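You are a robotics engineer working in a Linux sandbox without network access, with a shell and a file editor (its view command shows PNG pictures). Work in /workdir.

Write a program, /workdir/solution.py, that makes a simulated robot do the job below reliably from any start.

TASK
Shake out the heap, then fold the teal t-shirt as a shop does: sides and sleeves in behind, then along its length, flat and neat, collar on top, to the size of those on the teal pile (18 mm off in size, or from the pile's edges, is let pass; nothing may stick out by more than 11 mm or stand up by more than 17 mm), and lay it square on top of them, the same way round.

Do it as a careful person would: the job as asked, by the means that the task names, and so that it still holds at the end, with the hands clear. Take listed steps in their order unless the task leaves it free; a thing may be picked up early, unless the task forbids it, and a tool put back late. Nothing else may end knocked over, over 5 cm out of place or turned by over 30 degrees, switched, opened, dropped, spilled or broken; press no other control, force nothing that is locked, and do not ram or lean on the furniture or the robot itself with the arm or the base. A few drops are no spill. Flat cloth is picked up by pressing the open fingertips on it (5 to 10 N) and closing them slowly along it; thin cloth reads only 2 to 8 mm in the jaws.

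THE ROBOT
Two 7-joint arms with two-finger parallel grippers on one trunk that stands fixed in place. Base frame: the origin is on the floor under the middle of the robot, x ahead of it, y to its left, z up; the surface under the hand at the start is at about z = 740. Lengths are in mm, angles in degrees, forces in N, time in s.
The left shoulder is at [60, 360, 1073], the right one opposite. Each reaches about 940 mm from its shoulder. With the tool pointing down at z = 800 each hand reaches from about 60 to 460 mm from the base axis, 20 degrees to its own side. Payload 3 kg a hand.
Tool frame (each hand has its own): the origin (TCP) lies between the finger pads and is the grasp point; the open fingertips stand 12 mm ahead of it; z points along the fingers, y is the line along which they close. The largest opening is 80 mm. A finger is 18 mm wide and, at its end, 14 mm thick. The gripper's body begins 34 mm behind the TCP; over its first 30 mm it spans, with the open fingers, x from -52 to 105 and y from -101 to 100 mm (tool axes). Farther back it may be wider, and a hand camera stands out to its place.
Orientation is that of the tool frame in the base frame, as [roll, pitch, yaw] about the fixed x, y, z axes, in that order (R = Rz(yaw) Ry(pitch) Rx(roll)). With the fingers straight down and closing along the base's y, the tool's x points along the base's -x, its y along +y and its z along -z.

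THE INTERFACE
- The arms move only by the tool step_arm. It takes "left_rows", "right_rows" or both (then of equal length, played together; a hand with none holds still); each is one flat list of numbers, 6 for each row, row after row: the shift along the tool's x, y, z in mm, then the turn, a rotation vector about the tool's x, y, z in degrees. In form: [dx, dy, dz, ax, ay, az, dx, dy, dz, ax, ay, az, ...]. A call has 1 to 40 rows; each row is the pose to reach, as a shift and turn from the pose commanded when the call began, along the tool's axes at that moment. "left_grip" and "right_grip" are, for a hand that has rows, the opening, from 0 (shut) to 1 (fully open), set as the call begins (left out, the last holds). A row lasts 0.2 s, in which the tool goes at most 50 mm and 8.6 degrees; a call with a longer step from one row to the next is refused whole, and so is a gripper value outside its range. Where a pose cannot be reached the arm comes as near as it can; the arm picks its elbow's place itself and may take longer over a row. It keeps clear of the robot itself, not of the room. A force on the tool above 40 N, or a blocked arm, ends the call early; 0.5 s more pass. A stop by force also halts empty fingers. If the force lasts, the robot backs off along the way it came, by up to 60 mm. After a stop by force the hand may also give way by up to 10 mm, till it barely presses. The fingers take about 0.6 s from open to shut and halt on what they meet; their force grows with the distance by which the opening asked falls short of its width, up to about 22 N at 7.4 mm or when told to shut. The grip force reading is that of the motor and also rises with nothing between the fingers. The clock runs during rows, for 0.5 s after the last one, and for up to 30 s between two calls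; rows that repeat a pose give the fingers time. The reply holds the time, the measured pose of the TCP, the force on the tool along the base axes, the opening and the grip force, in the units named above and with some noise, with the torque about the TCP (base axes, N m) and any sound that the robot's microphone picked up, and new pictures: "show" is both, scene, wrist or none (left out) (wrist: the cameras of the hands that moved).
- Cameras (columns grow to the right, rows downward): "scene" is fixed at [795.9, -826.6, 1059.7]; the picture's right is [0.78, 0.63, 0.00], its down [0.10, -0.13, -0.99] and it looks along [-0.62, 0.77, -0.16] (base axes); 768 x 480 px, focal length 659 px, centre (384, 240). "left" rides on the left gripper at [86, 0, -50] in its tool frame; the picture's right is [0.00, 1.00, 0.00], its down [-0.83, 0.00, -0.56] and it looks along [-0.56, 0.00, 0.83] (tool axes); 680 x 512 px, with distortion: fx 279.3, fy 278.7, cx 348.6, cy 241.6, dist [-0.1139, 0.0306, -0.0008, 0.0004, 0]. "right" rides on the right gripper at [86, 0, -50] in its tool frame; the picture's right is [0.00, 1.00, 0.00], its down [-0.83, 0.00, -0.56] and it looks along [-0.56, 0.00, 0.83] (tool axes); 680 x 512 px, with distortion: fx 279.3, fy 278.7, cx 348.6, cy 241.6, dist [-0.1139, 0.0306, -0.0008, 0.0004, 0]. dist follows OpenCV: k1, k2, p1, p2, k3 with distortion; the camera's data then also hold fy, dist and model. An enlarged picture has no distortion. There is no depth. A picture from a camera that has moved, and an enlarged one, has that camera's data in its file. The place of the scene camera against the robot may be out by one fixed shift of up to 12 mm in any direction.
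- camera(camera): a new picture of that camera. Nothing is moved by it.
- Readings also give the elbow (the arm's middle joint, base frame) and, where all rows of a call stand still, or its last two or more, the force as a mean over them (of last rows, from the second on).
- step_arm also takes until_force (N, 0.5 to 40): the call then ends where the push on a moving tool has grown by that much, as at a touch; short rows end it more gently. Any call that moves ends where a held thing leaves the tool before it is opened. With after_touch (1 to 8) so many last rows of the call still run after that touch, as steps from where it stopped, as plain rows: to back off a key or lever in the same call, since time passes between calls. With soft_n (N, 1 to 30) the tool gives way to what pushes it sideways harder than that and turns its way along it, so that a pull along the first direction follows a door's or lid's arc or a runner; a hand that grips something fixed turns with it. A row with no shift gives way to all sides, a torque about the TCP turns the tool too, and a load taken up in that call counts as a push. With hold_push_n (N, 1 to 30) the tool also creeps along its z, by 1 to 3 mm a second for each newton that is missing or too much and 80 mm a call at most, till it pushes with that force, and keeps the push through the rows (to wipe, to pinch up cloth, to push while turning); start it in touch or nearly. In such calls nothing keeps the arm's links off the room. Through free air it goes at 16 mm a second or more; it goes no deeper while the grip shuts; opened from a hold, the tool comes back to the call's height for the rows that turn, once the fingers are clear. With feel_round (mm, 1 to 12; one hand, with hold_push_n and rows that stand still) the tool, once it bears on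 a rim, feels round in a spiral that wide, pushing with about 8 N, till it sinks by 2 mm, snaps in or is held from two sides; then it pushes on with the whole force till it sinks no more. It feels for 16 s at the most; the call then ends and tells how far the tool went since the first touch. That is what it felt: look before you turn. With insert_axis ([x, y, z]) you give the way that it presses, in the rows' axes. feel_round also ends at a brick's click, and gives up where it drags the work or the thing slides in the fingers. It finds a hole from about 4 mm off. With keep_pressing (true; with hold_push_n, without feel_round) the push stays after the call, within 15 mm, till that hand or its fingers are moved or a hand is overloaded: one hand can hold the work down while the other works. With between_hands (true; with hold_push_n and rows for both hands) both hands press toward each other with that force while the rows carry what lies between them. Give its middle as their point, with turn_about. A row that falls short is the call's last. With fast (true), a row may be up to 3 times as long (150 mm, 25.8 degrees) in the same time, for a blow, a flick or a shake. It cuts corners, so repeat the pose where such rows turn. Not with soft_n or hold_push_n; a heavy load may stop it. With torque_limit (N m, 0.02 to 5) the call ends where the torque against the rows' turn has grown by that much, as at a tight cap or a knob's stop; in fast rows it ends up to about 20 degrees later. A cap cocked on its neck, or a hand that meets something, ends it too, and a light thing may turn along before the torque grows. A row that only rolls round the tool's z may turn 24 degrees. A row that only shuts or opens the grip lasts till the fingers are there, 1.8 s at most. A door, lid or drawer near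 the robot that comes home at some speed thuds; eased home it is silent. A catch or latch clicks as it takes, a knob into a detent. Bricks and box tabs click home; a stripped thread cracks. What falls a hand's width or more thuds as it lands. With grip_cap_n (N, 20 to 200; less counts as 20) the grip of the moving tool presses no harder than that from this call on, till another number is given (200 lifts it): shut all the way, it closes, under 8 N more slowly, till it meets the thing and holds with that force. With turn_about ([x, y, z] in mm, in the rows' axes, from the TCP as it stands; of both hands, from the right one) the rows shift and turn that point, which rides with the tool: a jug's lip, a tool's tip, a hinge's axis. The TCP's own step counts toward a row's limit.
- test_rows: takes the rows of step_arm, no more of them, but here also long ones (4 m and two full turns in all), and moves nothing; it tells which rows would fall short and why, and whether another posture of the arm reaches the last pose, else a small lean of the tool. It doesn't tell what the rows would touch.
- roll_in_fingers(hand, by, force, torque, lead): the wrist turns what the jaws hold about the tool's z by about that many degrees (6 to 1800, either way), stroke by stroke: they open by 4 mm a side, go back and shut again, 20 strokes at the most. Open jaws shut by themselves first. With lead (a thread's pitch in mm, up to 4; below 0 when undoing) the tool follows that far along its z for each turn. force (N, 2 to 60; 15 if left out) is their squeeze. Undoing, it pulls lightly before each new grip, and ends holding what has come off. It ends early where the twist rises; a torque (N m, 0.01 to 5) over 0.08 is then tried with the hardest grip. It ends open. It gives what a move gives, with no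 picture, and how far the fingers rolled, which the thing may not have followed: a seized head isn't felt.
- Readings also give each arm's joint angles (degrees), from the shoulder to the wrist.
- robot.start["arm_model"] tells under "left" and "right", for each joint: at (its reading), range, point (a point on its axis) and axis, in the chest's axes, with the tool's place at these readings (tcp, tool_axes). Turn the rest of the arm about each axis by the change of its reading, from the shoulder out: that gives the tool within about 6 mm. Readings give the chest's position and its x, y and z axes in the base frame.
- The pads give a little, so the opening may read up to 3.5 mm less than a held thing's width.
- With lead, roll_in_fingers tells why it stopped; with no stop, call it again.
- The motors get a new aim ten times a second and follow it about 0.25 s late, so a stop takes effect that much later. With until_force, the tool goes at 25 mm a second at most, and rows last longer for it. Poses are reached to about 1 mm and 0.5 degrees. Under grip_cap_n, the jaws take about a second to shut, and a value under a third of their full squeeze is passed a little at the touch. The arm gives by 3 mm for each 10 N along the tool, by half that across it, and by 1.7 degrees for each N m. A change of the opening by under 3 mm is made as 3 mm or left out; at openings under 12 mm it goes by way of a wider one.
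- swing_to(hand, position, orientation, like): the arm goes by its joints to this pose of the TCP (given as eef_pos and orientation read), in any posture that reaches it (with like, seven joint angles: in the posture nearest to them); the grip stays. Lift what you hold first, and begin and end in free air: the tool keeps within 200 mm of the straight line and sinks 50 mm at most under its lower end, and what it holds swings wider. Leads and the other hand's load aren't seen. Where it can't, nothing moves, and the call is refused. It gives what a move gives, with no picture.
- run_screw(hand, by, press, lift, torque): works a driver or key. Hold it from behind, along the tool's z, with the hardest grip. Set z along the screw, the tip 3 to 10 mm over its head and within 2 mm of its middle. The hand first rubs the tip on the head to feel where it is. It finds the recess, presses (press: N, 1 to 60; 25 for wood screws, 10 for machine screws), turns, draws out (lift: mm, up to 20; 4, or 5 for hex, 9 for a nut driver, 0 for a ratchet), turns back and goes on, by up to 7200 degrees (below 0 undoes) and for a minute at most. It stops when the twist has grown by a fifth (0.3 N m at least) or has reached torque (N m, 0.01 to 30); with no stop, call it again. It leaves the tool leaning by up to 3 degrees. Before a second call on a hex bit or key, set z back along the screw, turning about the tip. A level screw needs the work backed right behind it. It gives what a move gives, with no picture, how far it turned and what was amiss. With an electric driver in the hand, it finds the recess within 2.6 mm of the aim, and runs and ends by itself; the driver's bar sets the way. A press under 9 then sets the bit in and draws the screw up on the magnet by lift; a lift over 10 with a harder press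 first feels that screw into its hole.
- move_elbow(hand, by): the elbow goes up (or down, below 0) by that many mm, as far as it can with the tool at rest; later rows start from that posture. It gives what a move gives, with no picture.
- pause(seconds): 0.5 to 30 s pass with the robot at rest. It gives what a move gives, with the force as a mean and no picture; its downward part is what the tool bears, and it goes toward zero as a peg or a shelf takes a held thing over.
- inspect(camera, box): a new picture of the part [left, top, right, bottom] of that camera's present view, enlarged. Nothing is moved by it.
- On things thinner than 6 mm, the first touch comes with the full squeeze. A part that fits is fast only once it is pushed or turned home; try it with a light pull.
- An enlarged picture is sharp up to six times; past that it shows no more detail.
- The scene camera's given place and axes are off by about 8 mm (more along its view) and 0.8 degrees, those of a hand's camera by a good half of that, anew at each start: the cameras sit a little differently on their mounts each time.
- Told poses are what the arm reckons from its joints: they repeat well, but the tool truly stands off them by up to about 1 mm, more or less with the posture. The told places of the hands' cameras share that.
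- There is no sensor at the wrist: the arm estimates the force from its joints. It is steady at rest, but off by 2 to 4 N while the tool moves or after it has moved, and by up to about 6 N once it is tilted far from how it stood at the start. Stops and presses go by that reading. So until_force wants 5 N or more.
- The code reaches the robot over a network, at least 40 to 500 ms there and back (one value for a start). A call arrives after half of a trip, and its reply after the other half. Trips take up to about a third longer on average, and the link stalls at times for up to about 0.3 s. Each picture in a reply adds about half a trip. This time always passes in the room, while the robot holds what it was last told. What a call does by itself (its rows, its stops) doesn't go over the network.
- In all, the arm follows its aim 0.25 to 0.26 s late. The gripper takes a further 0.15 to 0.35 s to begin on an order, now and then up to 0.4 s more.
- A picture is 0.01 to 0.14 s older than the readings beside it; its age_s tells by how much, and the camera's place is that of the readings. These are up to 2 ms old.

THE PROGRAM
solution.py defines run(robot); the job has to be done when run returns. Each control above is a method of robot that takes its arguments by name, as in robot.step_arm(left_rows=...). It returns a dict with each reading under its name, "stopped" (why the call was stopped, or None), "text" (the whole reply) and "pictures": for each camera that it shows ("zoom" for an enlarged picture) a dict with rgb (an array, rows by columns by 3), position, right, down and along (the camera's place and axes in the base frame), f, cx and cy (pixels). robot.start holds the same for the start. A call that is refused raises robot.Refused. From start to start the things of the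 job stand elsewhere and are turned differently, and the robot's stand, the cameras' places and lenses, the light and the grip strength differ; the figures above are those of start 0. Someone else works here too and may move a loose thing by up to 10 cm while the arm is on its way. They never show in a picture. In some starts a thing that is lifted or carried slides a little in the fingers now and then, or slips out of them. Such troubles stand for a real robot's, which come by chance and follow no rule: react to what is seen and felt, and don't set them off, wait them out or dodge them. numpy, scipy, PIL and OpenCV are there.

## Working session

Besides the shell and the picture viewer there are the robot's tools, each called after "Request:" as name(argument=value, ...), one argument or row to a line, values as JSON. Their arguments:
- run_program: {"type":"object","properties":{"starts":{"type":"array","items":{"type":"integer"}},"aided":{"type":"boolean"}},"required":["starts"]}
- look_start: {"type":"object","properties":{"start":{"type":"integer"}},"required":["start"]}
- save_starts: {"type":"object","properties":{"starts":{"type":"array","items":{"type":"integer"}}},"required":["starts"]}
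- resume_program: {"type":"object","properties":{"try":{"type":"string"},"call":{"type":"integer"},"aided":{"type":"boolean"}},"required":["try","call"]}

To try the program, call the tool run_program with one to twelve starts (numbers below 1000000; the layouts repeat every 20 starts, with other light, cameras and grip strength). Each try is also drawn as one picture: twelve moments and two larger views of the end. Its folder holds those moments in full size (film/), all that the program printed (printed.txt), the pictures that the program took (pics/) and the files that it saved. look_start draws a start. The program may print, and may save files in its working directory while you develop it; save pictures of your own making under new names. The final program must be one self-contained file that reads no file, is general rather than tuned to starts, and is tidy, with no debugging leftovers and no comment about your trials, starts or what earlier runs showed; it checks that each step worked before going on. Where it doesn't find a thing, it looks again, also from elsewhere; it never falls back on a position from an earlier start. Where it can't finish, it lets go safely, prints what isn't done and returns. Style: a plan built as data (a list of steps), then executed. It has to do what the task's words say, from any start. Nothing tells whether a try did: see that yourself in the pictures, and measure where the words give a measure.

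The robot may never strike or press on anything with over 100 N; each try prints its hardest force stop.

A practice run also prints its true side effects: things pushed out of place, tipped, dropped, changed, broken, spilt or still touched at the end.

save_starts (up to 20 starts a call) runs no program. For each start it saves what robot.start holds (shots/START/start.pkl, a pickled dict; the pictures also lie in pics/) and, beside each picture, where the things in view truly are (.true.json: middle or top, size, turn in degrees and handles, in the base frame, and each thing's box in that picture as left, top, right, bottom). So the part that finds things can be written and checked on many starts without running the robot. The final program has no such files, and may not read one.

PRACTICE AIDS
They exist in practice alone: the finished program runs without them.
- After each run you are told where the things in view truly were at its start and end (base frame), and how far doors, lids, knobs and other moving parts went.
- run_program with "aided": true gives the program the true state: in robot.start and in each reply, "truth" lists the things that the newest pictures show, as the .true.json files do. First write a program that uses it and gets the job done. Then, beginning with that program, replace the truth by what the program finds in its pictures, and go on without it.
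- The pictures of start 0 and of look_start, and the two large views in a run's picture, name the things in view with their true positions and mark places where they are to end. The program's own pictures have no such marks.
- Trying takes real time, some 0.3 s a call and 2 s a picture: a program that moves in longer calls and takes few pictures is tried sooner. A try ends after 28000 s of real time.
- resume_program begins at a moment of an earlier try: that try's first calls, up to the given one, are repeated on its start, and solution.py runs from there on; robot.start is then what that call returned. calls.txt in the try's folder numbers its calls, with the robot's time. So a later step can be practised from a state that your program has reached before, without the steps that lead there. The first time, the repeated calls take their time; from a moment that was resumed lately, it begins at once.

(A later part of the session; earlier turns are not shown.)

```bash
cd /workdir; cat src/e11.py | head -420
```

```text
MID = 25.0
PILE_TOP = 781.0
PILE_SIZE = (244.0, 215.0)
PARK = {h: ((440, 460 * SIDE[h], 1080), down(-30 * SIDE[h])) for h in HANDS}
SURVEY = ((470, 330, 1300, 0, -17, 0), (520, 480, 1080, -55, 0, 0), (480, 330, 1120, 0, 20, 0),
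          (560, 220, 1080, 45, -5, 0), (500, 330, 1100, 0, -5, 25))
ELSEWHERE = ((500, -450, 1250), (470, -100, 1330), (450, -700, 1200))
ACROSS = {h: -90 * SIDE[h] for h in HANDS}
ALONG = {h: 0 for h in HANDS}


def closing(direction, near):
    """The yaw nearest to the given one at which the jaws close along a direction."""
    return wrap(heading(direction) - 90, near, 180)


def by_hand(points):
    return dict(zip(HANDS, sorted(points, key=lambda q: -q[1])))


def course(start, end):
    """Places and headings of the pile on a smooth way along which it only ever slides sideways."""
    (a, ha), (b, hb) = start, end
    d = np.linalg.norm(b - a)
    way = CubicHermiteSpline([0, 1], [a, b], [1.1 * d * left_of(toward(h)) for h in (ha, hb)])
    return [(way(s), heading(way(s, 1)) - 90) for s in np.linspace(0, 1, int(d / 15) + 2)]


def sharpest(way):
    return max(abs(hb - ha) / np.linalg.norm(b - a) for (a, ha), (b, hb) in zip(way, way[1:]))


def as_pile(patch):
    """Middle and heading of the collar, if this is a folded shirt with its front up."""
    if patch.shows_print and len(patch.print) and patch.area > 35000:
        middle, up, length, width = box_of(patch, patch.pink.mean(0) - patch.print.mean(0))
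        log("   as_pile", middle.round(1), round(heading(up), 1), round(length), round(width), round(patch.area / length / width, 2))
        if 210 < length < 275 and 185 < width < 250 and patch.area > 0.86 * length * width:
            return middle, heading(up)
    return None


class Job:
    def __init__(self, robot, V):
        self.robot, self.arms, self.V = robot, Arms(robot), V
        self.arms.note(robot.start)
        self.pile = self.home = None
        self.fetched = self.loaded = False

    def half_width(self, station):
        """How far from the middle line the sides are folded, at a distance from the hem. The hem's end widens as it hangs."""
        return np.interp(station, (0, 480), self.V["half"])

    # ------------------------------------------------------------ looking
    def seek(self, what, where, pick, z, pitch=-17):
        """Look from one place, then from others, till pick finds something among the pieces of teal cloth."""
        A = self.arms
        for p in (where, *ELSEWHERE):
            lift = {h: (at(A.cmd[h][0], max(A.cmd[h][0][2], 900)), None) for h in HANDS}
            A.move({"right": [lift["right"], (p, down(0, pitch))], "left": [lift["left"], PARK["left"]]},
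                   grip={h: 1 for h in HANDS}, hold=1, tag="look " + what)
            A.untwist()
            found = pick(patches(A.picture("right"), z))
            if found:
                return found
            pitch = -17
        raise Trouble(f"the {what} is nowhere to be seen")

    def shirt_in(self, found):
        return next((p for p in found if np.linalg.norm(p.middle - self.pile[0]) > 130), None)

    def look(self, z=TABLE + 4, where=(470, MID, 1330), name="shirt"):
        shirt = self.seek("shirt", where, self.shirt_in, z)
        dump(name, shirt, truth=self.arms.truth)
        log("   truth", name, self.arms.truth)
        return shirt

    def over_pile(self, pick, z):
        return self.seek("pile", at(self.pile[0] + (50, 0), 1100), pick, z, -25)

    def measure_pile(self):
        def nearest(found):
            piles = [p for p in map(as_pile, found) if p]
            for p in found: dump("pile", p, truth=self.arms.truth); break  # dev
            return min(piles, key=lambda p: np.linalg.norm(p[0] - self.pile[0]), default=None)

        self.pile = self.over_pile(nearest, 795 if self.loaded else 775)
        log("PILE", self.pile[0].round(1), round(self.pile[1], 1), self.arms.boxes)

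    # ------------------------------------------------------------ handling
    def holding(self, hands):
        if min(self.arms.width(h) for h in hands) < 0.5:
            raise Trouble("the shirt slipped out")

    def pinch(self, grasps, opening=48.0, follow=None, top=TABLE, above=100):
        """grasps: hand -> (xy, orientation)"""
        A = self.arms
        A.move({h: [(at(q, top + above), R), (at(q, top + 24), R)] for h, (q, R) in grasps.items()}, grip={h: opening / 80 for h in grasps}, tag="hover")
        A.move({h: (at(q, top + 17), R) for h, (q, R) in grasps.items()}, hold=3, hold_push_n=6, may_stop=True, tag="touch")
        bare = [h for h in grasps if A.pose(h)[0][2] < TABLE + 13.3]
        if bare:
            A.move({h: (at(A.cmd[h][0], TABLE + 14.3), None) for h in bare}, tag="BARE")
        push = {} if bare else {"hold_push_n": 6}
        ends = {h: A.cmd[h][0] + at(follow[h] if follow else (0, 0), 0) for h in grasps}
        r = A.move({h: (ends[h], None) for h in grasps}, step=4, grip={h: 0 for h in grasps}, may_stop=True, tag="shut", **push)
        if r["stopped"] or max(A.width(h) for h in grasps) > 22:
            A.move({h: (at(ends[h], max(A.cmd[h][0][2], TABLE + 14.5)), None) for h in grasps}, hold=3, grip={h: 0 for h in grasps}, tag="RESHUT")
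        return all(A.width(h) > 0.5 for h in grasps)

    def pinch_edges(self, edges, near, depth, slant=None, top=TABLE, above=100):
        """edges: hand -> (point on the edge, outward direction)"""
        A = self.arms
        for deep, margin in ((depth, 7.0), (depth + 10, 0.0), (depth + 25, -10.0)):
            opening = deep + margin
            grasps = {h: (q + (margin - opening / 2) * out, lean(down(closing(out, near[h])), -out, (slant or {}).get(h, 0))) for h, (q, out) in edges.items()}
            if self.pinch(grasps, opening, {h: -out * opening / 2 for h, (q, out) in edges.items()}, top, above):
                return
            log("MISSED edge")
            A.move({h: [(None, None)] * 2 + [(A.cmd[h][0] + (0, 0, 40), None)] for h in edges}, grip={h: 0.5 for h in edges}, tag="again")
        raise Trouble("the edge did not come into the jaws")

    def pinch_tips(self, shirt, tips, inset=15):
        turn = 90 - heading(tips["left"] - tips["right"]) if len(tips) == 2 else 0
        for deep in (inset, inset + 25):
            grasps = {}
            for h, tip in tips.items():
                out = shirt.outward(tip)
                grasps[h] = (tip - deep * out, down(closing(left_of(out), -60 * SIDE[h] - turn / 2 if len(tips) == 2 else 0)))
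            if self.pinch(grasps):
                return
            log("MISSED tip")
            self.let_go(list(tips), 48)
        raise Trouble("the cloth did not come into the jaws")

    def let_go(self, hands, opening=80.0):
        A = self.arms
        A.move({h: [(None, None)] * 6 + [(A.cmd[h][0] + (0, 0, 70), None)] for h in hands}, grip={h: opening / 80 for h in hands}, tag="release")

    def clear(self):
        A = self.arms
        A.cmd = {h: A.pose(h) for h in HANDS}
        A.move({h: [(None, None)] * 3 for h in HANDS}, grip={h: 1 for h in HANDS}, may_stop=True, tag="clear")
        for h in HANDS:
            p = A.cmd[h][0]
            out = unit(p[:2] - SHOULDER[h])
            r = np.clip(np.linalg.norm(p[:2] - SHOULDER[h]), 380, 700)
            try:
                A.move({h: (at(SHOULDER[h] + r * out, max(p[2], 950)), None)}, tag="up")
            except Trouble:
                pass

    def shake(self, hands):
        A = self.arms
        offs = [(0, 0), (50, 30), (-50, -10), (-50, -10), (50, 30), (50, 30), (-50, -10), (-50, -10), (40, 20), (0, 0)]
        A.play({h: [(A.cmd[h][0] + (dx, 0, dz), A.cmd[h][1]) for dx, dz in offs] for h in hands}, fast=True, tag="shake")
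        self.holding(hands)

    def take_tail(self, h, shake):
        """Hang the shirt from one hand, draw it out along the table, and take its far end with the other."""
        A, o, s = self.arms, other(h), SIDE[h]
        aside = ((400, -s * 480, 1150), down(0))
        A.move({h: [(A.cmd[h][0] + (0, 0, 120), None), ((430, -s * 50, 1350), down(0))], o: aside}, grip={o: 1}, tag="hang")
        if shake:
            self.shake([h])
        A.move({h: [((450, -s * 100, 1260), down(0)), ((480, s * 380, 790), down(0))], o: [aside, ((480, -s * 150, 1300), down(0, -17))]}, hold=1, tag="drag")
        self.holding([h])
        shirt = self.shirt_in(patches(A.picture(o)))
        if not shirt:
            raise Trouble("the shirt's far end is not in view")
        tip = shirt.farthest(A.pose(h)[0])
        dump("tail", shirt, [tip], A.truth)
        self.pinch_tips(shirt, {o: tip}, 12)

    def spread(self, span, hang, end, edge=False, drop=0):
        """Both hands hold: lift, stretch, shake, lay."""
        A = self.arms
        p = {h: A.cmd[h][0] for h in HANDS}
        turn = 90 - heading(p["left"] - p["right"])
        yaw = {h: np.clip(yaw_of(h, *A.cmd[h]) + turn, *sorted((50 * SIDE[h], -150 * SIDE[h]))) for h in HANDS}
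        z = TABLE + hang + 60

        def both(x, half, z):
            return {h: ((x, MID + SIDE[h] * half, z), down(yaw[h])) for h in HANDS}

        A.move({h: [(p[h] + (0, 0, 60), None), both(430, span / 2, z)[h]] for h in HANDS}, tag="lift")
        A.move(both(430, span / 2 + 70, z), step=5, until_force=5, tag="taut")
        half = (A.pose("left")[0][1] - A.pose("right")[0][1] - 14) / 2
        log("span", 2 * half)
        A.move(both(430, half, z), tag="ease")
        self.shake(HANDS)
        start = max(end - hang - 60, 265)
        if edge:
            way = [(215, z), (215, z), (215, z), (225, z - 110), (330, z - 150)]
        else:
            way = [(start, z), (start, z), (start, z - 35)]
        way += [(end - 50, TABLE + 60 + drop / 2), (end, TABLE + 22 + drop)]
        A.move({h: [both(x, half, z)[h] for x, z in way] for h in HANDS}, step=40, tag="lay")
        self.let_go(HANDS, 48)

    def by_diagonal(self, h, tails, shake=False):
        for k in range(tails):
            self.take_tail(h, shake)
            if k < tails - 1:
                self.let_go([h])
                h = other(h)
        self.spread(430, 350, 700)

    def by_hem(self, shirt, corners):
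        across = unit(corners["left"] - corners["right"])
        up = left_of(across) * np.sign(left_of(across) @ (shirt.middle - corners["left"]))
        out = {h: SIDE[h] * across for h in HANDS}
        turn = heading(across) - 90
        edges = {h: (shirt.edge(shirt.edge(q - 40 * out[h] + 20 * up, out[h]) - 12 * out[h], -up), -up) for h, q in corners.items()}
        self.pinch_edges(edges, {h: ACROSS[h] + turn for h in HANDS}, 17)
        self.spread(260, 490, 745, True, 22)

    def turn_over(self, lines, inward, near, rest, short, ducking=None):
        """Carry what the hands hold over the fold line, on which lines gives a point for each."""
        A = self.arms
        goals = {}
        for h, line in lines.items():
            p = A.cmd[h][0]
            radius = (line - p[:2]) @ inward + 1
            R = down(closing(inward, near[h]))
            goals[h] = []
            for a in np.linspace(0, 180 - short, 13)[1:]:
                duck = (h == ducking) * np.interp(a, (0, 30, 95, 150), (0, 1, 1, 0))
                c, s = toward(a)
                goals[h].append((at(p[:2] + inward * radius * (1 - c), p[2] + 0.85 * radius * s + (rest[h] - p[2]) * a / 180),
                                 lean(lean(R, -inward, 25 * duck), (1, 0), 6 * duck)))
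        A.move(goals, step=30, tag="fold", show="wrist")
        self.let_go(list(lines), self.V["fold_open"])

    def push_pile(self, way, s, slant):
        """Slide the pile along a way, to the left (s = 1) or right, with the open fingers against its side."""
        A = self.arms
        gap, z = (11, TABLE + 17.3) if slant else (9, TABLE + 16)

        def pose(c, deg, gap):
            n = s * left_of(toward(deg))
            return at(c - n * (PILE_SIZE[1] / 2 + gap), z), lean(down(90 + deg), n, slant)

        p, R = pose(*way[0], gap + 30)
        A.move({"right": [(at(p, 900), R), (at(p, 835), R)]}, grip={"right": 1}, tag="over")
        if A.move({"right": (p, R)}, step=20, until_force=12, tag="beside")["stopped"]:
            raise Trouble("something lies beside the pile")
        k = stuck = 0
        while True:
            rows = [pose(c, deg, gap) for c, deg in way[k:]]
            if not A.move({"right": rows}, step=17, until_force=15, tag="push")["stopped"]:
                break
            gain = int(np.argmin([np.linalg.norm(q - A.cmd["right"][0]) for q, _ in rows]))
            k, stuck = k + gain, 0 if gain else stuck + 1
            self.pile = way[k]
            A.move({"right": pose(*way[k], gap + 15)}, tag="JAM")
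            if stuck > 3:
                raise Trouble("the pile would not slide")
        A.move({"right": pose(*way[-1], gap + 25)}, tag="off")
        self.pile = way[-1]

    # ------------------------------------------------------------ steps
    def survey(self):
        A = self.arms
        shots = [(h, self.robot.start["pictures"][h]) for h in HANDS]
        for x, y, z, yaw, pitch, roll in SURVEY:
            r = A.move({h: ((x, SIDE[h] * y, z), down(SIDE[h] * yaw, pitch, SIDE[h] * roll)) for h in HANDS}, hold=1, show="wrist", tag="survey")
            shots += [(h, r["pictures"][h]) for h in HANDS]
        A.mounts = mount_errors(shots)

    def find_pile(self):
        self.pile = self.seek("pile", (500, -500, 1250), lambda found: next(filter(None, map(as_pile, found)), None), 775, -20)
        self.measure_pile()

    def shake_out(self):
        A = self.arms
        heap = self.look(790, (480, -300, 1150), "heap")
        A.move({"right": [(at(heap.middle, 950), down(0)), (at(heap.middle, 810), down(0))]}, tag="heap")
        A.move({"right": (None, None)}, grip={"right": 0}, tag="shut")
        A.move({"right": ((480, -250, 1180), down(0))}, tag="lift")
        self.shake(["right"])
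        self.by_diagonal("right", 2)

    def lay_out(self):
        last = "diagonal"
        for attempt in range(11):
            shirt = self.look(name=last)
            body = Body(shirt)
            log("STATE", last, "area", shirt.area, body.info, body.open, "print", shirt.shows_print)
            if time.time() - T0 > 2600 and not body.open: raise Abort("slow")  # dev
            try:
                if body.open and shirt.shows_print:
                    last = "swap"
                    self.pinch_tips(shirt, {"left": body.cuffs["right"]})
                    self.by_diagonal("left", 1)
                elif body.open and body.length > 462 - 2 * attempt and min(body.reach.values()) > 198:
                    self.shirt, self.body = shirt, body
                    return
                elif body.open and body.length > 470:
                    last = "hem"
                    self.by_hem(shirt, body.corners)
                else:
                    kind, points = ("sleeves", list(body.cuffs.values())) if body.square and last == "hem" else next_hold(shirt)
                    if last == "trouble" and attempt % 2:
                        kind, points = "hang", [shirt.extreme(vec(-1, 0))]
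                    log("   next", kind, np.round(points).tolist())
                    last = kind
                    if kind == "hem":
                        self.by_hem(shirt, by_hand(points))
                    elif kind == "sleeves":
                        self.pinch_tips(shirt, by_hand(points))
                        self.spread(380, 410, 725)
                    else:
                        h = "left" if points[0][1] > 0 else "right"
                        self.pinch_tips(shirt, {h: points[0]})
                        self.by_diagonal(h, 2, True)
            except Trouble as e:
                log("TROUBLE", e)
                self.clear()
                last = "trouble"
        raise Trouble("the shirt would not lie flat")

    def fold_side(self, far):
        """The far hand takes the hem's corner on its own side, the other one the cuff."""
        A, V, near, shirt, body = self.arms, self.V, other(far), self.shirt, self.body
        up, out = body.up, body.out[far]
        stations = {far: 15.0, near: body.length - 110}
        along = np.arange(40, body.length - 70, 20.0)

        def excess(shirt, out):
            return np.array([(shirt.edge(body.hem + s * up, out) - body.hem) @ out for s in along]) - self.half_width(along)

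        done = np.polyfit(along, excess(shirt, -out), 1) if far == "right" else (0, 0)
        half = {h: self.half_width(s) - np.clip(np.polyval(done, s), -9, 9) for h, s in stations.items()}
        end = shirt.edge(body.hem + 100 * up + 140 * out, -up)
        tip = shirt.extreme(out + 0.2 * up)
        edges = {far: (shirt.edge(end + 14 * up, out), out), near: (shirt.edge(tip - V["cuff_station"] * up - 50 * out, out), out)}
        log("SIDE", far, {h: q.round().tolist() for h, (q, _) in edges.items()}, {h: round(float(x)) for h, x in half.items()})
        A.move({far: (at(edges[far][0], 900), down(0)), near: ((400, MID - SIDE[far] * 100, 850), down(0))}, tag="pre")
        self.pinch_edges(edges, ALONG, 15, {near: V["cuff_slant"]}, above=55)
        self.turn_over({h: body.hem + stations[h] * up + half[h] * out for h in HANDS}, -out, ALONG, {h: TABLE + 24 for h in HANDS}, 17, near)
        A.move({near: [((420, SIDE[near] * 230, 880), down(0)), ((440, SIDE[near] * 300, 1050), None)]}, tag="back")
        self.shirt = self.look(TABLE + 7, name="side" if far == "left" else "strip")
        off = excess(self.shirt, out)
        log("FOLD", far, off.round().tolist(), round(((self.shirt.rim - body.hem) @ out).max()))
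        if np.abs(off).max() > 16 or ((self.shirt.rim - body.hem) @ out).max() > 125:
            log("BADFOLD")

    def fold_length(self):
        V, strip = self.V, self.shirt
        middle, up, length, width = box_of(strip, self.body.up)
        log("STRIP", middle.round(), round(heading(up), 1), round(length), round(width))
        log("   widths", [round((strip.edge(middle + k * up, left_of(up)) - strip.edge(middle + k * up, -left_of(up))) @ left_of(up)) for k in range(-210, 211, 35)])
        line = middle + (V["shift"] + np.clip((484 - length) / 2, 0, 4)) * up
        across = left_of(up) * np.sign(left_of(up)[1])
        self.pinch_edges({h: (strip.edge(middle + SIDE[h] * 78 * across, -up), -up) for h in HANDS}, ACROSS, 24)
        self.turn_over({h: line for h in HANDS}, up, ACROSS, {h: TABLE + 34 for h in HANDS}, 3)
        packet = self.look(TABLE + 14, (line[0] - 80, line[1], 1180), "packet")
        self.packet = (packet, *box_of(packet, up))
        log("PACKET", self.packet[1].round(), round(heading(self.packet[2]), 1), round(self.packet[3]), round(self.packet[4]))

    def fetch_pile(self):
        """Only the right hand reaches the pile, and the shirt has to be carried by both."""
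        self.measure_pile()
        if not self.fetched:
            self.home, self.fetched = self.pile, True
        y = min(-245, self.packet[0].rim[:, 1].min() - 135)
        way = min((course(self.pile, (vec(x, y), deg)) for x in (460, 475) for deg in (-5, -2)), key=sharpest)
        log("COURSE", way[-1], round(57.3 / sharpest(way)))
        self.push_pile(way, 1, 0)
        self.measure_pile()

    def transfer(self):
        A, V = self.arms, self.V
        packet, middle, open_end, _, width = self.packet
        centre, up = self.pile[0], toward(self.pile[1])
        across = left_of(open_end) * np.sign(left_of(open_end)[1])
        offsets = {h: SIDE[h] * 79 for h in HANDS}
        edges = {h: (packet.edge(middle + t * across, -open_end), -open_end) for h, t in offsets.items()}
        self.pinch_edges(edges, ACROSS, V["deep"], {h: 6 for h in HANDS}, TABLE + 8)
        hang = 231

        def over_pile(h, before, z, slant=0):
            q = centre + (V["deep"] / 2 - 118 + before) * up + offsets[h] * left_of(up)
            return at(q, PILE_TOP + z), lean(down(closing(up, ACROSS[h])), up, slant)

        arc = [toward(a) for a in np.linspace(0, 90, 7)[1:]]
        A.move({h: [(A.cmd[h][0] + at(open_end * 0.9 * hang * (1 - c), hang * s), down(closing(open_end, ACROSS[h]))) for c, s in arc]
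                + [(at(A.cmd[h][0][:2] + 0.6 * hang * open_end, PILE_TOP + hang + 35), None)] for h in HANDS}, step=30, tag="raise")
        A.move({h: over_pile(h, hang + 30, hang + 35) for h in HANDS}, step=30, turn=6, hold=3, tag="carry", show="scene")
        self.holding(HANDS)
        way = [(hang + 28, hang + 5, 0), (hang - 5, hang - 45, 0), (100, 85, V["lay_slant"] / 2), (30, 40, V["lay_slant"]), (0, 28, V["lay_slant"])]
        A.move({h: [over_pile(h, *w) for w in way] for h in HANDS}, step=25, hold=1, tag="lay", show="wrist")
        self.let_go(HANDS, 64)
        self.loaded = True
        A.move({"left": [(A.cmd["left"][0] + (40, 0, 80), None), PARK["left"]]}, tag="park")

    def inspect_pile(self, name, side=True):
        A = self.arms
        c, up = self.pile[0], toward(self.pile[1])
        top = self.over_pile(lambda found: min(found, key=lambda p: np.linalg.norm(p.middle - c)), 795)
        dump(name, top, truth=A.truth)
        s, t = (top.rim - c) @ up, (top.rim - c) @ left_of(up)
        log("OUTLINE", name, np.round([s.min(), s.max(), t.min(), t.max()]).tolist(), A.boxes)
        log("   truth", name, A.truth)
        self.robot.inspect(camera="right", box=[200, 90, 480, 330]); A.n += 1
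        if side:
            A.move({"left": [((c[0], c[1] + 360, 1000), down(-90, 25)), ((c[0], c[1] + 360, 865), down(-90, 52))]}, hold=1, tag="side view")
            self.robot.inspect(camera="left", box=[210, 170, 490, 310]); A.n += 1
            A.move({"left": [((c[0], c[1] + 360, 1050), down(0)), PARK["left"]]}, tag="park")

    def smooth(self):
        A, V = self.arms, self.V
        self.inspect_pile("laid")
        c, up = self.pile[0], toward(self.pile[1])
        R = down(closing(left_of(up), 0))
        for k, row in enumerate(V["pats"]):
            for t in (-58, 58):
                q = c + row * up + t * left_of(up)
```

```bash
cd /workdir; sed -n 420,900p src/e11.py
```

```text
                q = c + row * up + t * left_of(up)
                A.move({"right": [(at(q, 860), R), (at(q, PILE_TOP + 42), R)]}, grip={"right": 0.55}, tag="over")
                A.move({"right": (at(q, PILE_TOP + 30), R)}, hold=3, hold_push_n=6, may_stop=True, tag="pat")
                A.move({"right": (at(q, 860), R)}, tag="up")
            self.inspect_pile(f"pat{k}", k == len(V["pats"]) - 1)

    def return_pile(self):
        self.push_pile(course(self.home, self.pile)[::-1], -1, 30)
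        self.inspect_pile("done", False)
        self.measure_pile()
        log("HOME", self.home)


class Abort(Exception):
    pass


def run(robot):
    k = layout(robot)
    V = dict(half=((97, 104), (93, 103), (89, 103))[k % 3], cuff_station=(14, 6)[k // 2 % 2], cuff_slant=(0, 3)[k % 2], fold_open=(60, 40)[k // 6 % 2],
             shift=(7, 11)[k // 3 % 2], deep=(26, 20)[k // 4 % 2], lay_slant=(0, 10)[(k + k // 2) % 2],
             pats=((-103, -20), (-92, 50))[k // 2 % 2])
    log(V)
    job = Job(robot, V)
    try:
        job.survey()
        job.find_pile()
        try:
            job.shake_out()
        except Trouble as e:
            log("TROUBLE", e)
            job.clear()
        job.lay_out()
        job.fold_side("left")
        job.fold_side("right")
        job.fold_length()
        job.fetch_pile()
        job.transfer()
        job.smooth()
        job.return_pile()
    except (Trouble, Abort) as e:
        log("FAILED", e)
        job.clear()
```

```bash
cd /workdir; cat src/vis.py src/cal.py src/fit.py src/choose.py src/variant.py
```

```text
# ---------------------------------------------------------------- vision
X0, X1, Y0, Y1, PX = 150.0, 950.0, -1100.0, 700.0, 2.0


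def project(p, P):
    Q = P - p["position"]
    z = Q @ p["along"]
    x, y = Q @ p["right"] / z, Q @ p["down"] / z
    inside = (z > 0) & (x * x + y * y < 3.5)
    if p.get("dist") is not None:
        k1, k2, p1, p2, k3 = p["dist"]
        r2 = x * x + y * y
        g = 1 + k1 * r2 + k2 * r2 ** 2 + k3 * r2 ** 3
        x, y = x * g + 2 * p1 * x * y + p2 * (r2 + 2 * x * x), y * g + p1 * (r2 + 2 * y * y) + 2 * p2 * x * y
    return np.where(inside, p["f"] * x + p["cx"], -1e4), p.get("fy", p["f"]) * y + p["cy"]


def plan_view(p, z=TABLE + 4):
    X, Y = np.meshgrid(np.arange(X1, X0, -PX), np.arange(Y1, Y0, -PX), indexing="ij")
    u, v = project(p, np.stack([X, Y, np.full_like(X, z)], -1))
    return cv2.remap(p["rgb"], u.astype("f4"), v.astype("f4"), cv2.INTER_LINEAR)


def to_xy(rc):
    return vec(X1, Y1) - PX * np.asarray(rc, float)


def to_px(xy):
    r, c = (vec(X1, Y1) - np.asarray(xy)[:2]) / PX
    return int(round(c)), int(round(r))


def left_of(u):
    return vec(-u[1], u[0])


def toward(deg):
    return vec(np.cos(np.radians(deg)), np.sin(np.radians(deg)))


class Patch:
    """A piece of teal cloth as it shows from above."""

    def __init__(self, mask, pink, holes, image):
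        self.mask, self.image = mask, image
        self.points = to_xy(np.argwhere(mask))
        rim = max(cv2.findContours(mask.astype("u1"), cv2.RETR_EXTERNAL, cv2.CHAIN_APPROX_NONE)[0], key=len)
        self.rim = to_xy(rim[:, 0, ::-1])
        self.middle = self.points.mean(0)
        self.area = len(self.points) * PX ** 2
        self.pink = to_xy(np.argwhere(mask & pink))
        self.print = to_xy(np.argwhere(mask & holes))
        self.shows_print = len(self.pink) * PX ** 2 > 250

    def outward(self, tip, reach=45):
        d = np.linalg.norm(self.points - tip, axis=1)
        return unit(tip - self.points[d < d.min() + reach].mean(0))

    def farthest(self, origin):
        return self.rim[np.argmax(np.linalg.norm(self.rim - origin[:2], axis=1))]

    def extreme(self, direction):
        return self.rim[np.argmax(self.rim @ direction)]

    def covers(self, xy):
        rc = ((vec(X1, Y1) - xy) / PX).reshape(-1, 2)
        return ndi.map_coordinates(self.mask.astype("f4"), rc.T, order=1).reshape(np.shape(xy)[:-1]) > 0.5

    def edge(self, start, direction, limit=400):
        """The last point of the cloth on a ray."""
        ray = start + np.arange(0, limit, 0.5)[:, None] * direction
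        on = np.nonzero(self.covers(ray))[0]
        return ray[on[-1]] if len(on) else start


def patches(pic, z=TABLE + 4):
    image = plan_view(pic, z)
    r, g, b = np.moveaxis(cv2.GaussianBlur(image.astype("f4"), (0, 0), 0.7), -1, 0)
    teal = ndi.binary_opening((g - r > 0.11 * (g + r) + 2) & (g > 0.85 * b))
    pink = ndi.binary_opening((r - g > 0.06 * (r + g)) & (b > 0.86 * g) & (r > 1.5 * np.median(r[teal]) + 30), iterations=2) if teal.any() else teal
    pink = ndi.binary_propagation(pink & ndi.binary_dilation(teal, iterations=4), mask=pink) & ndi.binary_dilation(teal, iterations=18)
    whole = ndi.binary_fill_holes(teal | (ndi.binary_dilation(pink, iterations=2) & ndi.binary_closing(teal | pink, iterations=3)))
    labels, n = ndi.label(whole)
    sizes = np.bincount(labels.ravel(), teal.ravel())[1:] * PX ** 2
    return [Patch(labels == 1 + k, pink, ~teal, image) for k in np.argsort(-sizes) if sizes[k] > 8000]


def box_of(patch, along):
    """Middle, direction, length and width of the rectangle round a folded shirt that lies about along this direction."""
    u = unit(along)
    for _ in range(3):
        v = left_of(u)
        s, t = patch.points @ u, patch.points @ v
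        stations = np.linspace(s.min() + 25, s.max() - 45, 12)
        sides = np.array([[t[np.abs(s - k) < 4].min(), t[np.abs(s - k) < 4].max()] for k in stations])
        slope = np.polyfit(stations, sides.mean(1), 1)[0]
        u = unit(u + slope * v)
    v = left_of(u)
    s, t = patch.points @ u, patch.points @ v
    lo, hi = np.percentile(s, [0.5, 99.8])
    a, b = np.percentile(t, [0.7, 99.3])
    return u * (lo + hi) / 2 + v * (a + b) / 2, u, hi - lo + 3, b - a + 3


def find_hem(patch):
    """The best square end of the outline: (fit, left corner, right corner), seen with the hem at the bottom."""
    best = (0.0, None, None)
    for deg in range(0, 360, 20):
        up = toward(deg)
        for _ in range(3):
            a, b = patch.extreme(left_of(up) - 1.3 * up), patch.extreme(-left_of(up) - 1.3 * up)
            if np.linalg.norm(a - b) < 200:
                break
            up = -left_of(unit(a - b))
        width = np.linalg.norm(a - b)
        if not 260 < width < 385:
            continue
        s, t = np.meshgrid(np.arange(-25, 200, 5.0), np.arange(-30, width + 31, 5.0))
        for shear in (-0.2, -0.1, 0.0, 0.1, 0.2):
            on = patch.covers(b + s[..., None] * up + (t + shear * s)[..., None] * left_of(up))
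            inner, outer = (s > 8) & (t > 8) & (t < width - 8), (s < -12) | (t < -14) | (t > width + 14)
            fit = on[inner].mean() ** 2 * (1 - on[outer].mean())
            if fit > best[0]:
                best = (fit, a, b)
    return best


NECKLINE = np.array([(0, -15), (20, -14), (40, -9), (55, 0), (64, -7), (80, -18), (110, -31), (140, -44)], float)


def find_neck(patch, hem_middle, up):
    """The neckline and shoulders at the far end from the hem: (misfit, middle between the collar's points, up)."""
    t = np.arange(-115, 116, 5.0)
    shape = np.interp(np.abs(t), *NECKLINE.T)
    lateral = np.arange(-220, 221, 5.0)
    top = np.array([(patch.edge(hem_middle + k * left_of(up), up, 600) - hem_middle) @ up for k in lateral])
    fits = []
    for shift in np.arange(-70, 71, 2.0):
        seen = np.interp(t + shift, lateral, top) - shape
        basis = np.column_stack([np.ones_like(t), t, (t / 115) ** 2])
        c = np.linalg.lstsq(basis, seen, rcond=None)[0]
        fits.append((np.std(seen - basis @ c) + 0.1 * abs(c[2]) + 3 * abs(c[1]), shift, c[0], c[1]))
    misfit, shift, length, slope = min(fits)
    return misfit, hem_middle + length * up + shift * left_of(up), unit(up - slope * left_of(up))


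class Body:
    """The shirt's trunk, as if it lay open with its collar toward the robot."""

    def __init__(self, patch):
        up = vec(-1, 0)
        for _ in range(2):
            across = left_of(up)
            hem = np.median([patch.edge(patch.middle + t * across, -up) @ up for t in range(-120, 121, 20)])
            stations = np.arange(50, 211, 10.0)
            sides = np.array([[patch.edge((hem + s) * up + (patch.middle @ across) * across, d * across) @ across for d in (1, -1)] for s in stations])
            slope, offset = np.polyfit(stations, sides.mean(1), 1)
            self.hem, up = hem * up + offset * across, unit(up + slope * across)
        widths = sides[:, 0] - sides[:, 1]
        misfit, self.neck, _ = find_neck(patch, self.hem, up)
        self.length = np.linalg.norm(self.neck - self.hem)
        self.up = unit(self.neck - self.hem)
        self.out = {h: -SIDE[h] * left_of(self.up) for h in HANDS}
        self.corners = {h: patch.extreme(self.out[h] - self.up) for h in HANDS}
        self.cuffs = {h: patch.extreme(self.out[h] + 0.2 * self.up) for h in HANDS}
        self.reach = {h: (self.cuffs[h] - self.neck) @ self.out[h] for h in HANDS}
        self.square = 285 < widths.min() and widths.max() < 375 and self.up[0] < -0.9
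        self.open = self.square and misfit < 6.5 and 425 < self.length < 515
        self.info = f"w{widths.min():.0f}-{widths.max():.0f} m{misfit:.1f} L{self.length:.0f} r{self.reach['left']:.0f},{self.reach['right']:.0f}"


NSAVE = [0]


def dump(name, patch, pts=(), truth=None):
    im = patch.image.copy()
    cv2.imwrite(f"raw{NSAVE[0]:02d}_{name}.png", im[..., ::-1])
    cv2.drawContours(im, cv2.findContours(patch.mask.astype("u1"), cv2.RETR_EXTERNAL, cv2.CHAIN_APPROX_NONE)[0], -1, (255, 255, 0), 1)
    for q in pts:
        cv2.circle(im, to_px(q), 3, (255, 0, 0), -1)
    if truth:
        for q, s in zip(truth["own_corners"] + [truth["neck"]], ("H1", "H2", "S1", "S2", "N")):
            cv2.drawMarker(im, to_px(q), (255, 255, 255), 0, 5)
            cv2.putText(im, s, tuple(np.add(to_px(q), 4)), 0, 0.4, (255, 255, 255))
        json.dump(truth, open(f"dbg{NSAVE[0]:02d}_{name}.json", "w"))
    cv2.imwrite(f"dbg{NSAVE[0]:02d}_{name}.png", im[..., ::-1])
    NSAVE[0] += 1


# ---------------------------------------------------------------- calibration
from itertools import combinations
from scipy.optimize import least_squares
from scipy.interpolate import CubicHermiteSpline


SP, SR = 0.6, 0.08


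def axes(pic):
    return np.column_stack([pic["right"], pic["down"], pic["along"]])


def remount(pic, error):
    """The picture with its camera shifted (mm) and turned (degrees) in the camera's own axes."""
    R = axes(pic)
    turned = R @ Rot.from_rotvec(error[3:], degrees=True).as_matrix()
    return dict(pic, position=pic["position"] + R @ error[:3], right=turned[:, 0], down=turned[:, 1], along=turned[:, 2])


def sight_lines(pic, pixels):
    K = np.array([[pic["f"], 0, pic["cx"]], [0, pic.get("fy", pic["f"]), pic["cy"]], [0, 0, 1]])
    flat = cv2.undistortPointsIter(np.float64(pixels).reshape(-1, 1, 2), K, vec(pic.get("dist", np.zeros(5))), None, None,
                                   (cv2.TERM_CRITERIA_COUNT, 20, 0))
    rays = np.column_stack([flat.reshape(-1, 2), np.ones(len(flat))])
    return rays / np.linalg.norm(rays, axis=1, keepdims=True)


def mount_errors(shots):
    """How each hand camera sits on its mount, from sight lines that must meet. shots: list of (hand, picture)."""
    sift = cv2.SIFT_create(1200, contrastThreshold=0.02, enable_precise_upscale=True)
    found = []
    for _, pic in shots:
        keys, desc = sift.detectAndCompute(cv2.cvtColor(pic["rgb"], cv2.COLOR_RGB2GRAY), None)
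        found.append((sight_lines(pic, [k.pt for k in keys]), desc))

    def misses(cams, i, j, a, b):
        a, b = a @ axes(cams[i]).T, b @ axes(cams[j]).T
        base, n = cams[j]["position"] - cams[i]["position"], np.cross(a, b)
        sine = np.linalg.norm(n, axis=1) + 1e-9
        da, db = (np.sum(np.cross(base, r) * n, 1) / sine ** 2 for r in (b, a))
        usable = (sine > 0.1) & (np.minimum(da, db) > 200) & (np.maximum(da, db) < 1500)
        return np.degrees(n @ base / sine / np.hypot(da, db)), usable

    def cameras(x):
        errors = x.reshape(-1, 6)
        return [remount(pic, errors[HANDS.index(h)] + own) for (h, pic), own in zip(shots, errors[2:])]

    pairs = []
    for i, j in combinations(range(len(shots)), 2):
        good = [m for m, n in cv2.BFMatcher().knnMatch(found[i][1], found[j][1], k=2) if m.distance < 0.75 * n.distance]
        if len(good) >= 8:
            pairs.append((i, j, found[i][0][[m.queryIdx for m in good]], found[j][0][[m.trainIdx for m in good]]))
    prior = np.r_[np.tile([3, 3, 7, 0.3, 0.3, 0.3], 2), np.tile([SP, SP, SP, SR, SR, SR], len(shots))]
    x = np.zeros(len(prior))
    for gate in (2.0, 0.5, 0.3):
        cams, kept = cameras(x), []
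        for i, j, a, b in pairs:
            miss, usable = misses(cams, i, j, a, b)
            ok = usable & (np.abs(miss) < gate)
            if ok.sum() >= 5:
                kept.append((i, j, a[ok][::1 + ok.sum() // 60], b[ok][::1 + ok.sum() // 60]))

        def cost(x):
            cams = cameras(x)
            return np.concatenate([x / prior] + [misses(cams, *k)[0] / 0.08 for k in kept])

        x = least_squares(cost, x, loss="soft_l1", x_scale=prior, ftol=1e-4).x
    log("calibration", sum(len(k[2]) for k in kept), np.round(np.std(cost(x)[len(x):]) * 0.08, 3), x[:12].round(2).tolist(), x[12:].reshape(-1, 6).std(0).round(2))
    return dict(zip(HANDS, x.reshape(-1, 6)))


# ---------------------------------------------------------------- the shirt's shape
# Half of a flat t-shirt's outline: (from the hem, from the middle line).
HALF = np.array([(0, 172), (293, 172), (270, 235), (383, 262), (444, 140), (470, 80), (488, 55), (479, 40), (474, 20), (473, 0)], float)
OUTLINE = np.vstack([HALF, HALF[-2::-1] * (1, -1)])
MARKS = {"hem": HALF[0], "cuff": HALF[2], "sleeve": HALF[3], "shoulder": HALF[4], "collar": HALF[6]}


def signed_distance(mask, cell):
    return cell * np.where(mask, 0.5 - ndi.distance_transform_edt(mask), ndi.distance_transform_edt(~mask) - 0.5)


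FIELD = signed_distance(cv2.fillPoly(np.zeros((700, 700), "u1"), [np.int32(np.round((OUTLINE[:, ::-1] + (700, 450)) * 8))], 1, shift=4) > 0, 2.0)


def off_shirt(st):
    """How far points in the flat shirt's own axes lie outside its outline."""
    return ndi.map_coordinates(FIELD, np.moveaxis((st + (450, 700)) / 2, -1, 0), order=1, mode="nearest")


class Lay:
    """The flat shirt, folded once along a line (or not at all) and laid on the table.

    x: the heading and offset of the line on the shirt, then the heading and place of the line on the table."""

    def __init__(self, x):
        self.x = x
        self.own = np.array([toward(x[0]), left_of(toward(x[0]))])
        self.own_origin = vec(270, 0) - x[1] * self.own[1]
        self.axes = np.array([toward(x[2]), left_of(toward(x[2]))])
        self.origin = vec(x[3:])

    def layers(self, xy):
        ab = (xy - self.origin) @ self.axes.T
        return [np.maximum(off_shirt(self.own_origin + (ab * (1, s)) @ self.own), -ab[..., 1]) for s in (1, -1)]

    def off(self, xy):
        return np.minimum(*self.layers(xy))

    def side(self, st):
        """How far points of the flat shirt lie from the line, below 0 on the part that is turned over."""
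        return (st - self.own_origin) @ self.own[1]

    def place(self, st):
        """Where points of the flat shirt lie, and whether they are on the part that is turned over."""
        ab = (st - self.own_origin) @ self.own.T
        turned = ab[..., 1] < 0
        return self.origin + np.stack([ab[..., 0], np.abs(ab[..., 1])], -1) @ self.axes, turned


def fit_lay(patch, line=90):
    """The lay that explains an outline best, and its misfit. line: about how the fold runs on the table."""
    k = np.arange(-360, 361, 12.0)
    grid = np.stack(np.meshgrid(k, k), -1).reshape(-1, 2)
    if not hasattr(fit_lay, "shapes"):
        fit_lay.shapes, fit_lay.lines = [], []
        for angle in range(0, 360, 6):
            for offset in range(0, 301, 15):
                lay = Lay((angle, offset, 0, 0, 0))
                middle = (grid + (0, 300))[lay.off(grid + (0, 300)) < 0].mean(0)
                fit_lay.shapes.append(lay.off(grid + middle) < 0)
                fit_lay.lines.append((angle, offset, middle))
        fit_lay.shapes = np.array(fit_lay.shapes, "f4")
    turns = line + np.arange(-20, 21, 4)
    seen = np.array([patch.covers(patch.middle + grid @ np.array([toward(a), left_of(toward(a))])) for a in turns], "f4")
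    common = fit_lay.shapes @ seen.T
    share = common / (fit_lay.shapes.sum(1)[:, None] + seen.sum(1) - common)
    field = signed_distance(patch.mask, PX)
    rim = patch.rim[::4]
    dense = np.vstack([np.linspace(a, b, int(np.linalg.norm(a - b) / 12) + 1, endpoint=False) for a, b in zip(OUTLINE, np.roll(OUTLINE, -1, 0))])

    weight = np.where(np.abs(dense[:, 1]) > 180, 0.25, 1.0)

    def misses(x):
        lay = Lay(x)
        outside = ndi.map_coordinates(field, ((vec(X1, Y1) - lay.place(dense)[0]) / PX).T, order=1, mode="nearest")
        off = lay.off(rim)
        return np.r_[np.where(off > 0, off, 0.6 * off), weight * np.maximum(outside, 0)]

    found, tried = [], []
    for i in np.argsort(-share.max(1))[:300]:
        angle, offset, middle = fit_lay.lines[i]
        turn = turns[share[i].argmax()]
        if len(tried) < 10 and all(max(abs(wrap(angle - a)), abs(offset - o) / 2.5, abs(wrap(turn - t))) > 20 for a, o, t in tried):
            tried.append((angle, offset, turn))
            x = (angle, offset, turn, *(patch.middle - middle @ np.array([toward(turn), left_of(toward(turn))])))
            best = least_squares(misses, x, loss="soft_l1", f_scale=5, x_scale=(1, 4, 1, 4, 4), diff_step=None, max_nfev=25)
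            found.append((best.cost, Lay(best.x)))
    cost, lay = min(found, key=lambda f: f[0])
    return lay, cost / len(rim)


def corner_of(patch, lay, mark):
    """The corner of the outline at a mark of the flat shirt; None where it is hidden or lies on other cloth."""
    expected = lay.place(mark)[0]
    near = patch.rim[np.linalg.norm(patch.rim - expected, axis=1) < 75]
    if not len(near):
        return None
    corner = near[np.argmax(near @ unit(expected - patch.middle))]
    inner, turned = lay.place(mark + 12 * unit((270, 0) - mark))
    covered = lay.layers(inner[None])[1 - int(turned)][0] < 0 and abs(lay.side(mark)) > 60
    return None if covered or np.linalg.norm(corner - expected) > 65 else corner


def next_hold(shirt):
    """What to take hold of to open the shirt further: ("hem" | "sleeves" | "hang", points)."""
    lay, misfit = fit_lay(shirt)
    log("   misfit", round(misfit), np.round(lay.x))
    both = lambda name: [MARKS[name] * (1, s) for s in (1, -1)]
    if misfit < 50:
        hems, tips = ([corner_of(shirt, lay, m) for m in both(name)] for name in ("hem", "sleeve"))
        hem_free = all(q is not None for q in hems) and np.linalg.norm(hems[0] - hems[1]) > 270
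        if hem_free and max(min(lay.side(m) for m in both(name)) for name in ("hem", "cuff")) > 150:
            return "hem", hems
        for k, mark in enumerate(both("shoulder")):
            if tips[k] is None and abs(lay.side(mark)) < 90:
                tips[k] = shirt.extreme(unit(lay.place(mark)[0] - shirt.middle) + 0.5 * vec(1, 0))
        if all(q is not None for q in tips) and np.linalg.norm(tips[0] - tips[1]) > 250:
            return "sleeves", tips
        if hem_free:
            return "hem", hems
    return "hang", [shirt.extreme(vec(-1, 0))]


LAYOUTS = np.array([[334, -511, 1060], [336, -507, 1103], [314, -419, 1090], [402, -539, 1030], [383, -448, 1037], [385, -550, 1029], [365, -564, 1067], [375, -557, 1015], [374, -454, 1050], [396, -432, 1110], [370, -469, 1115], [302, -456, 1094], [375, -432, 1084], [327, -495, 1108], [429, -517, 1018], [431, -538, 1064], [436, -525, 1025], [390, -546, 1015], [373, -559, 1016], [433, -460, 1051]])


def layout(robot):
    d = np.linalg.norm(LAYOUTS - vec(robot.start["right_eef_pos"]), axis=1)
    log("layout", d.argmin(), round(d.min()))
    return int(d.argmin())
```

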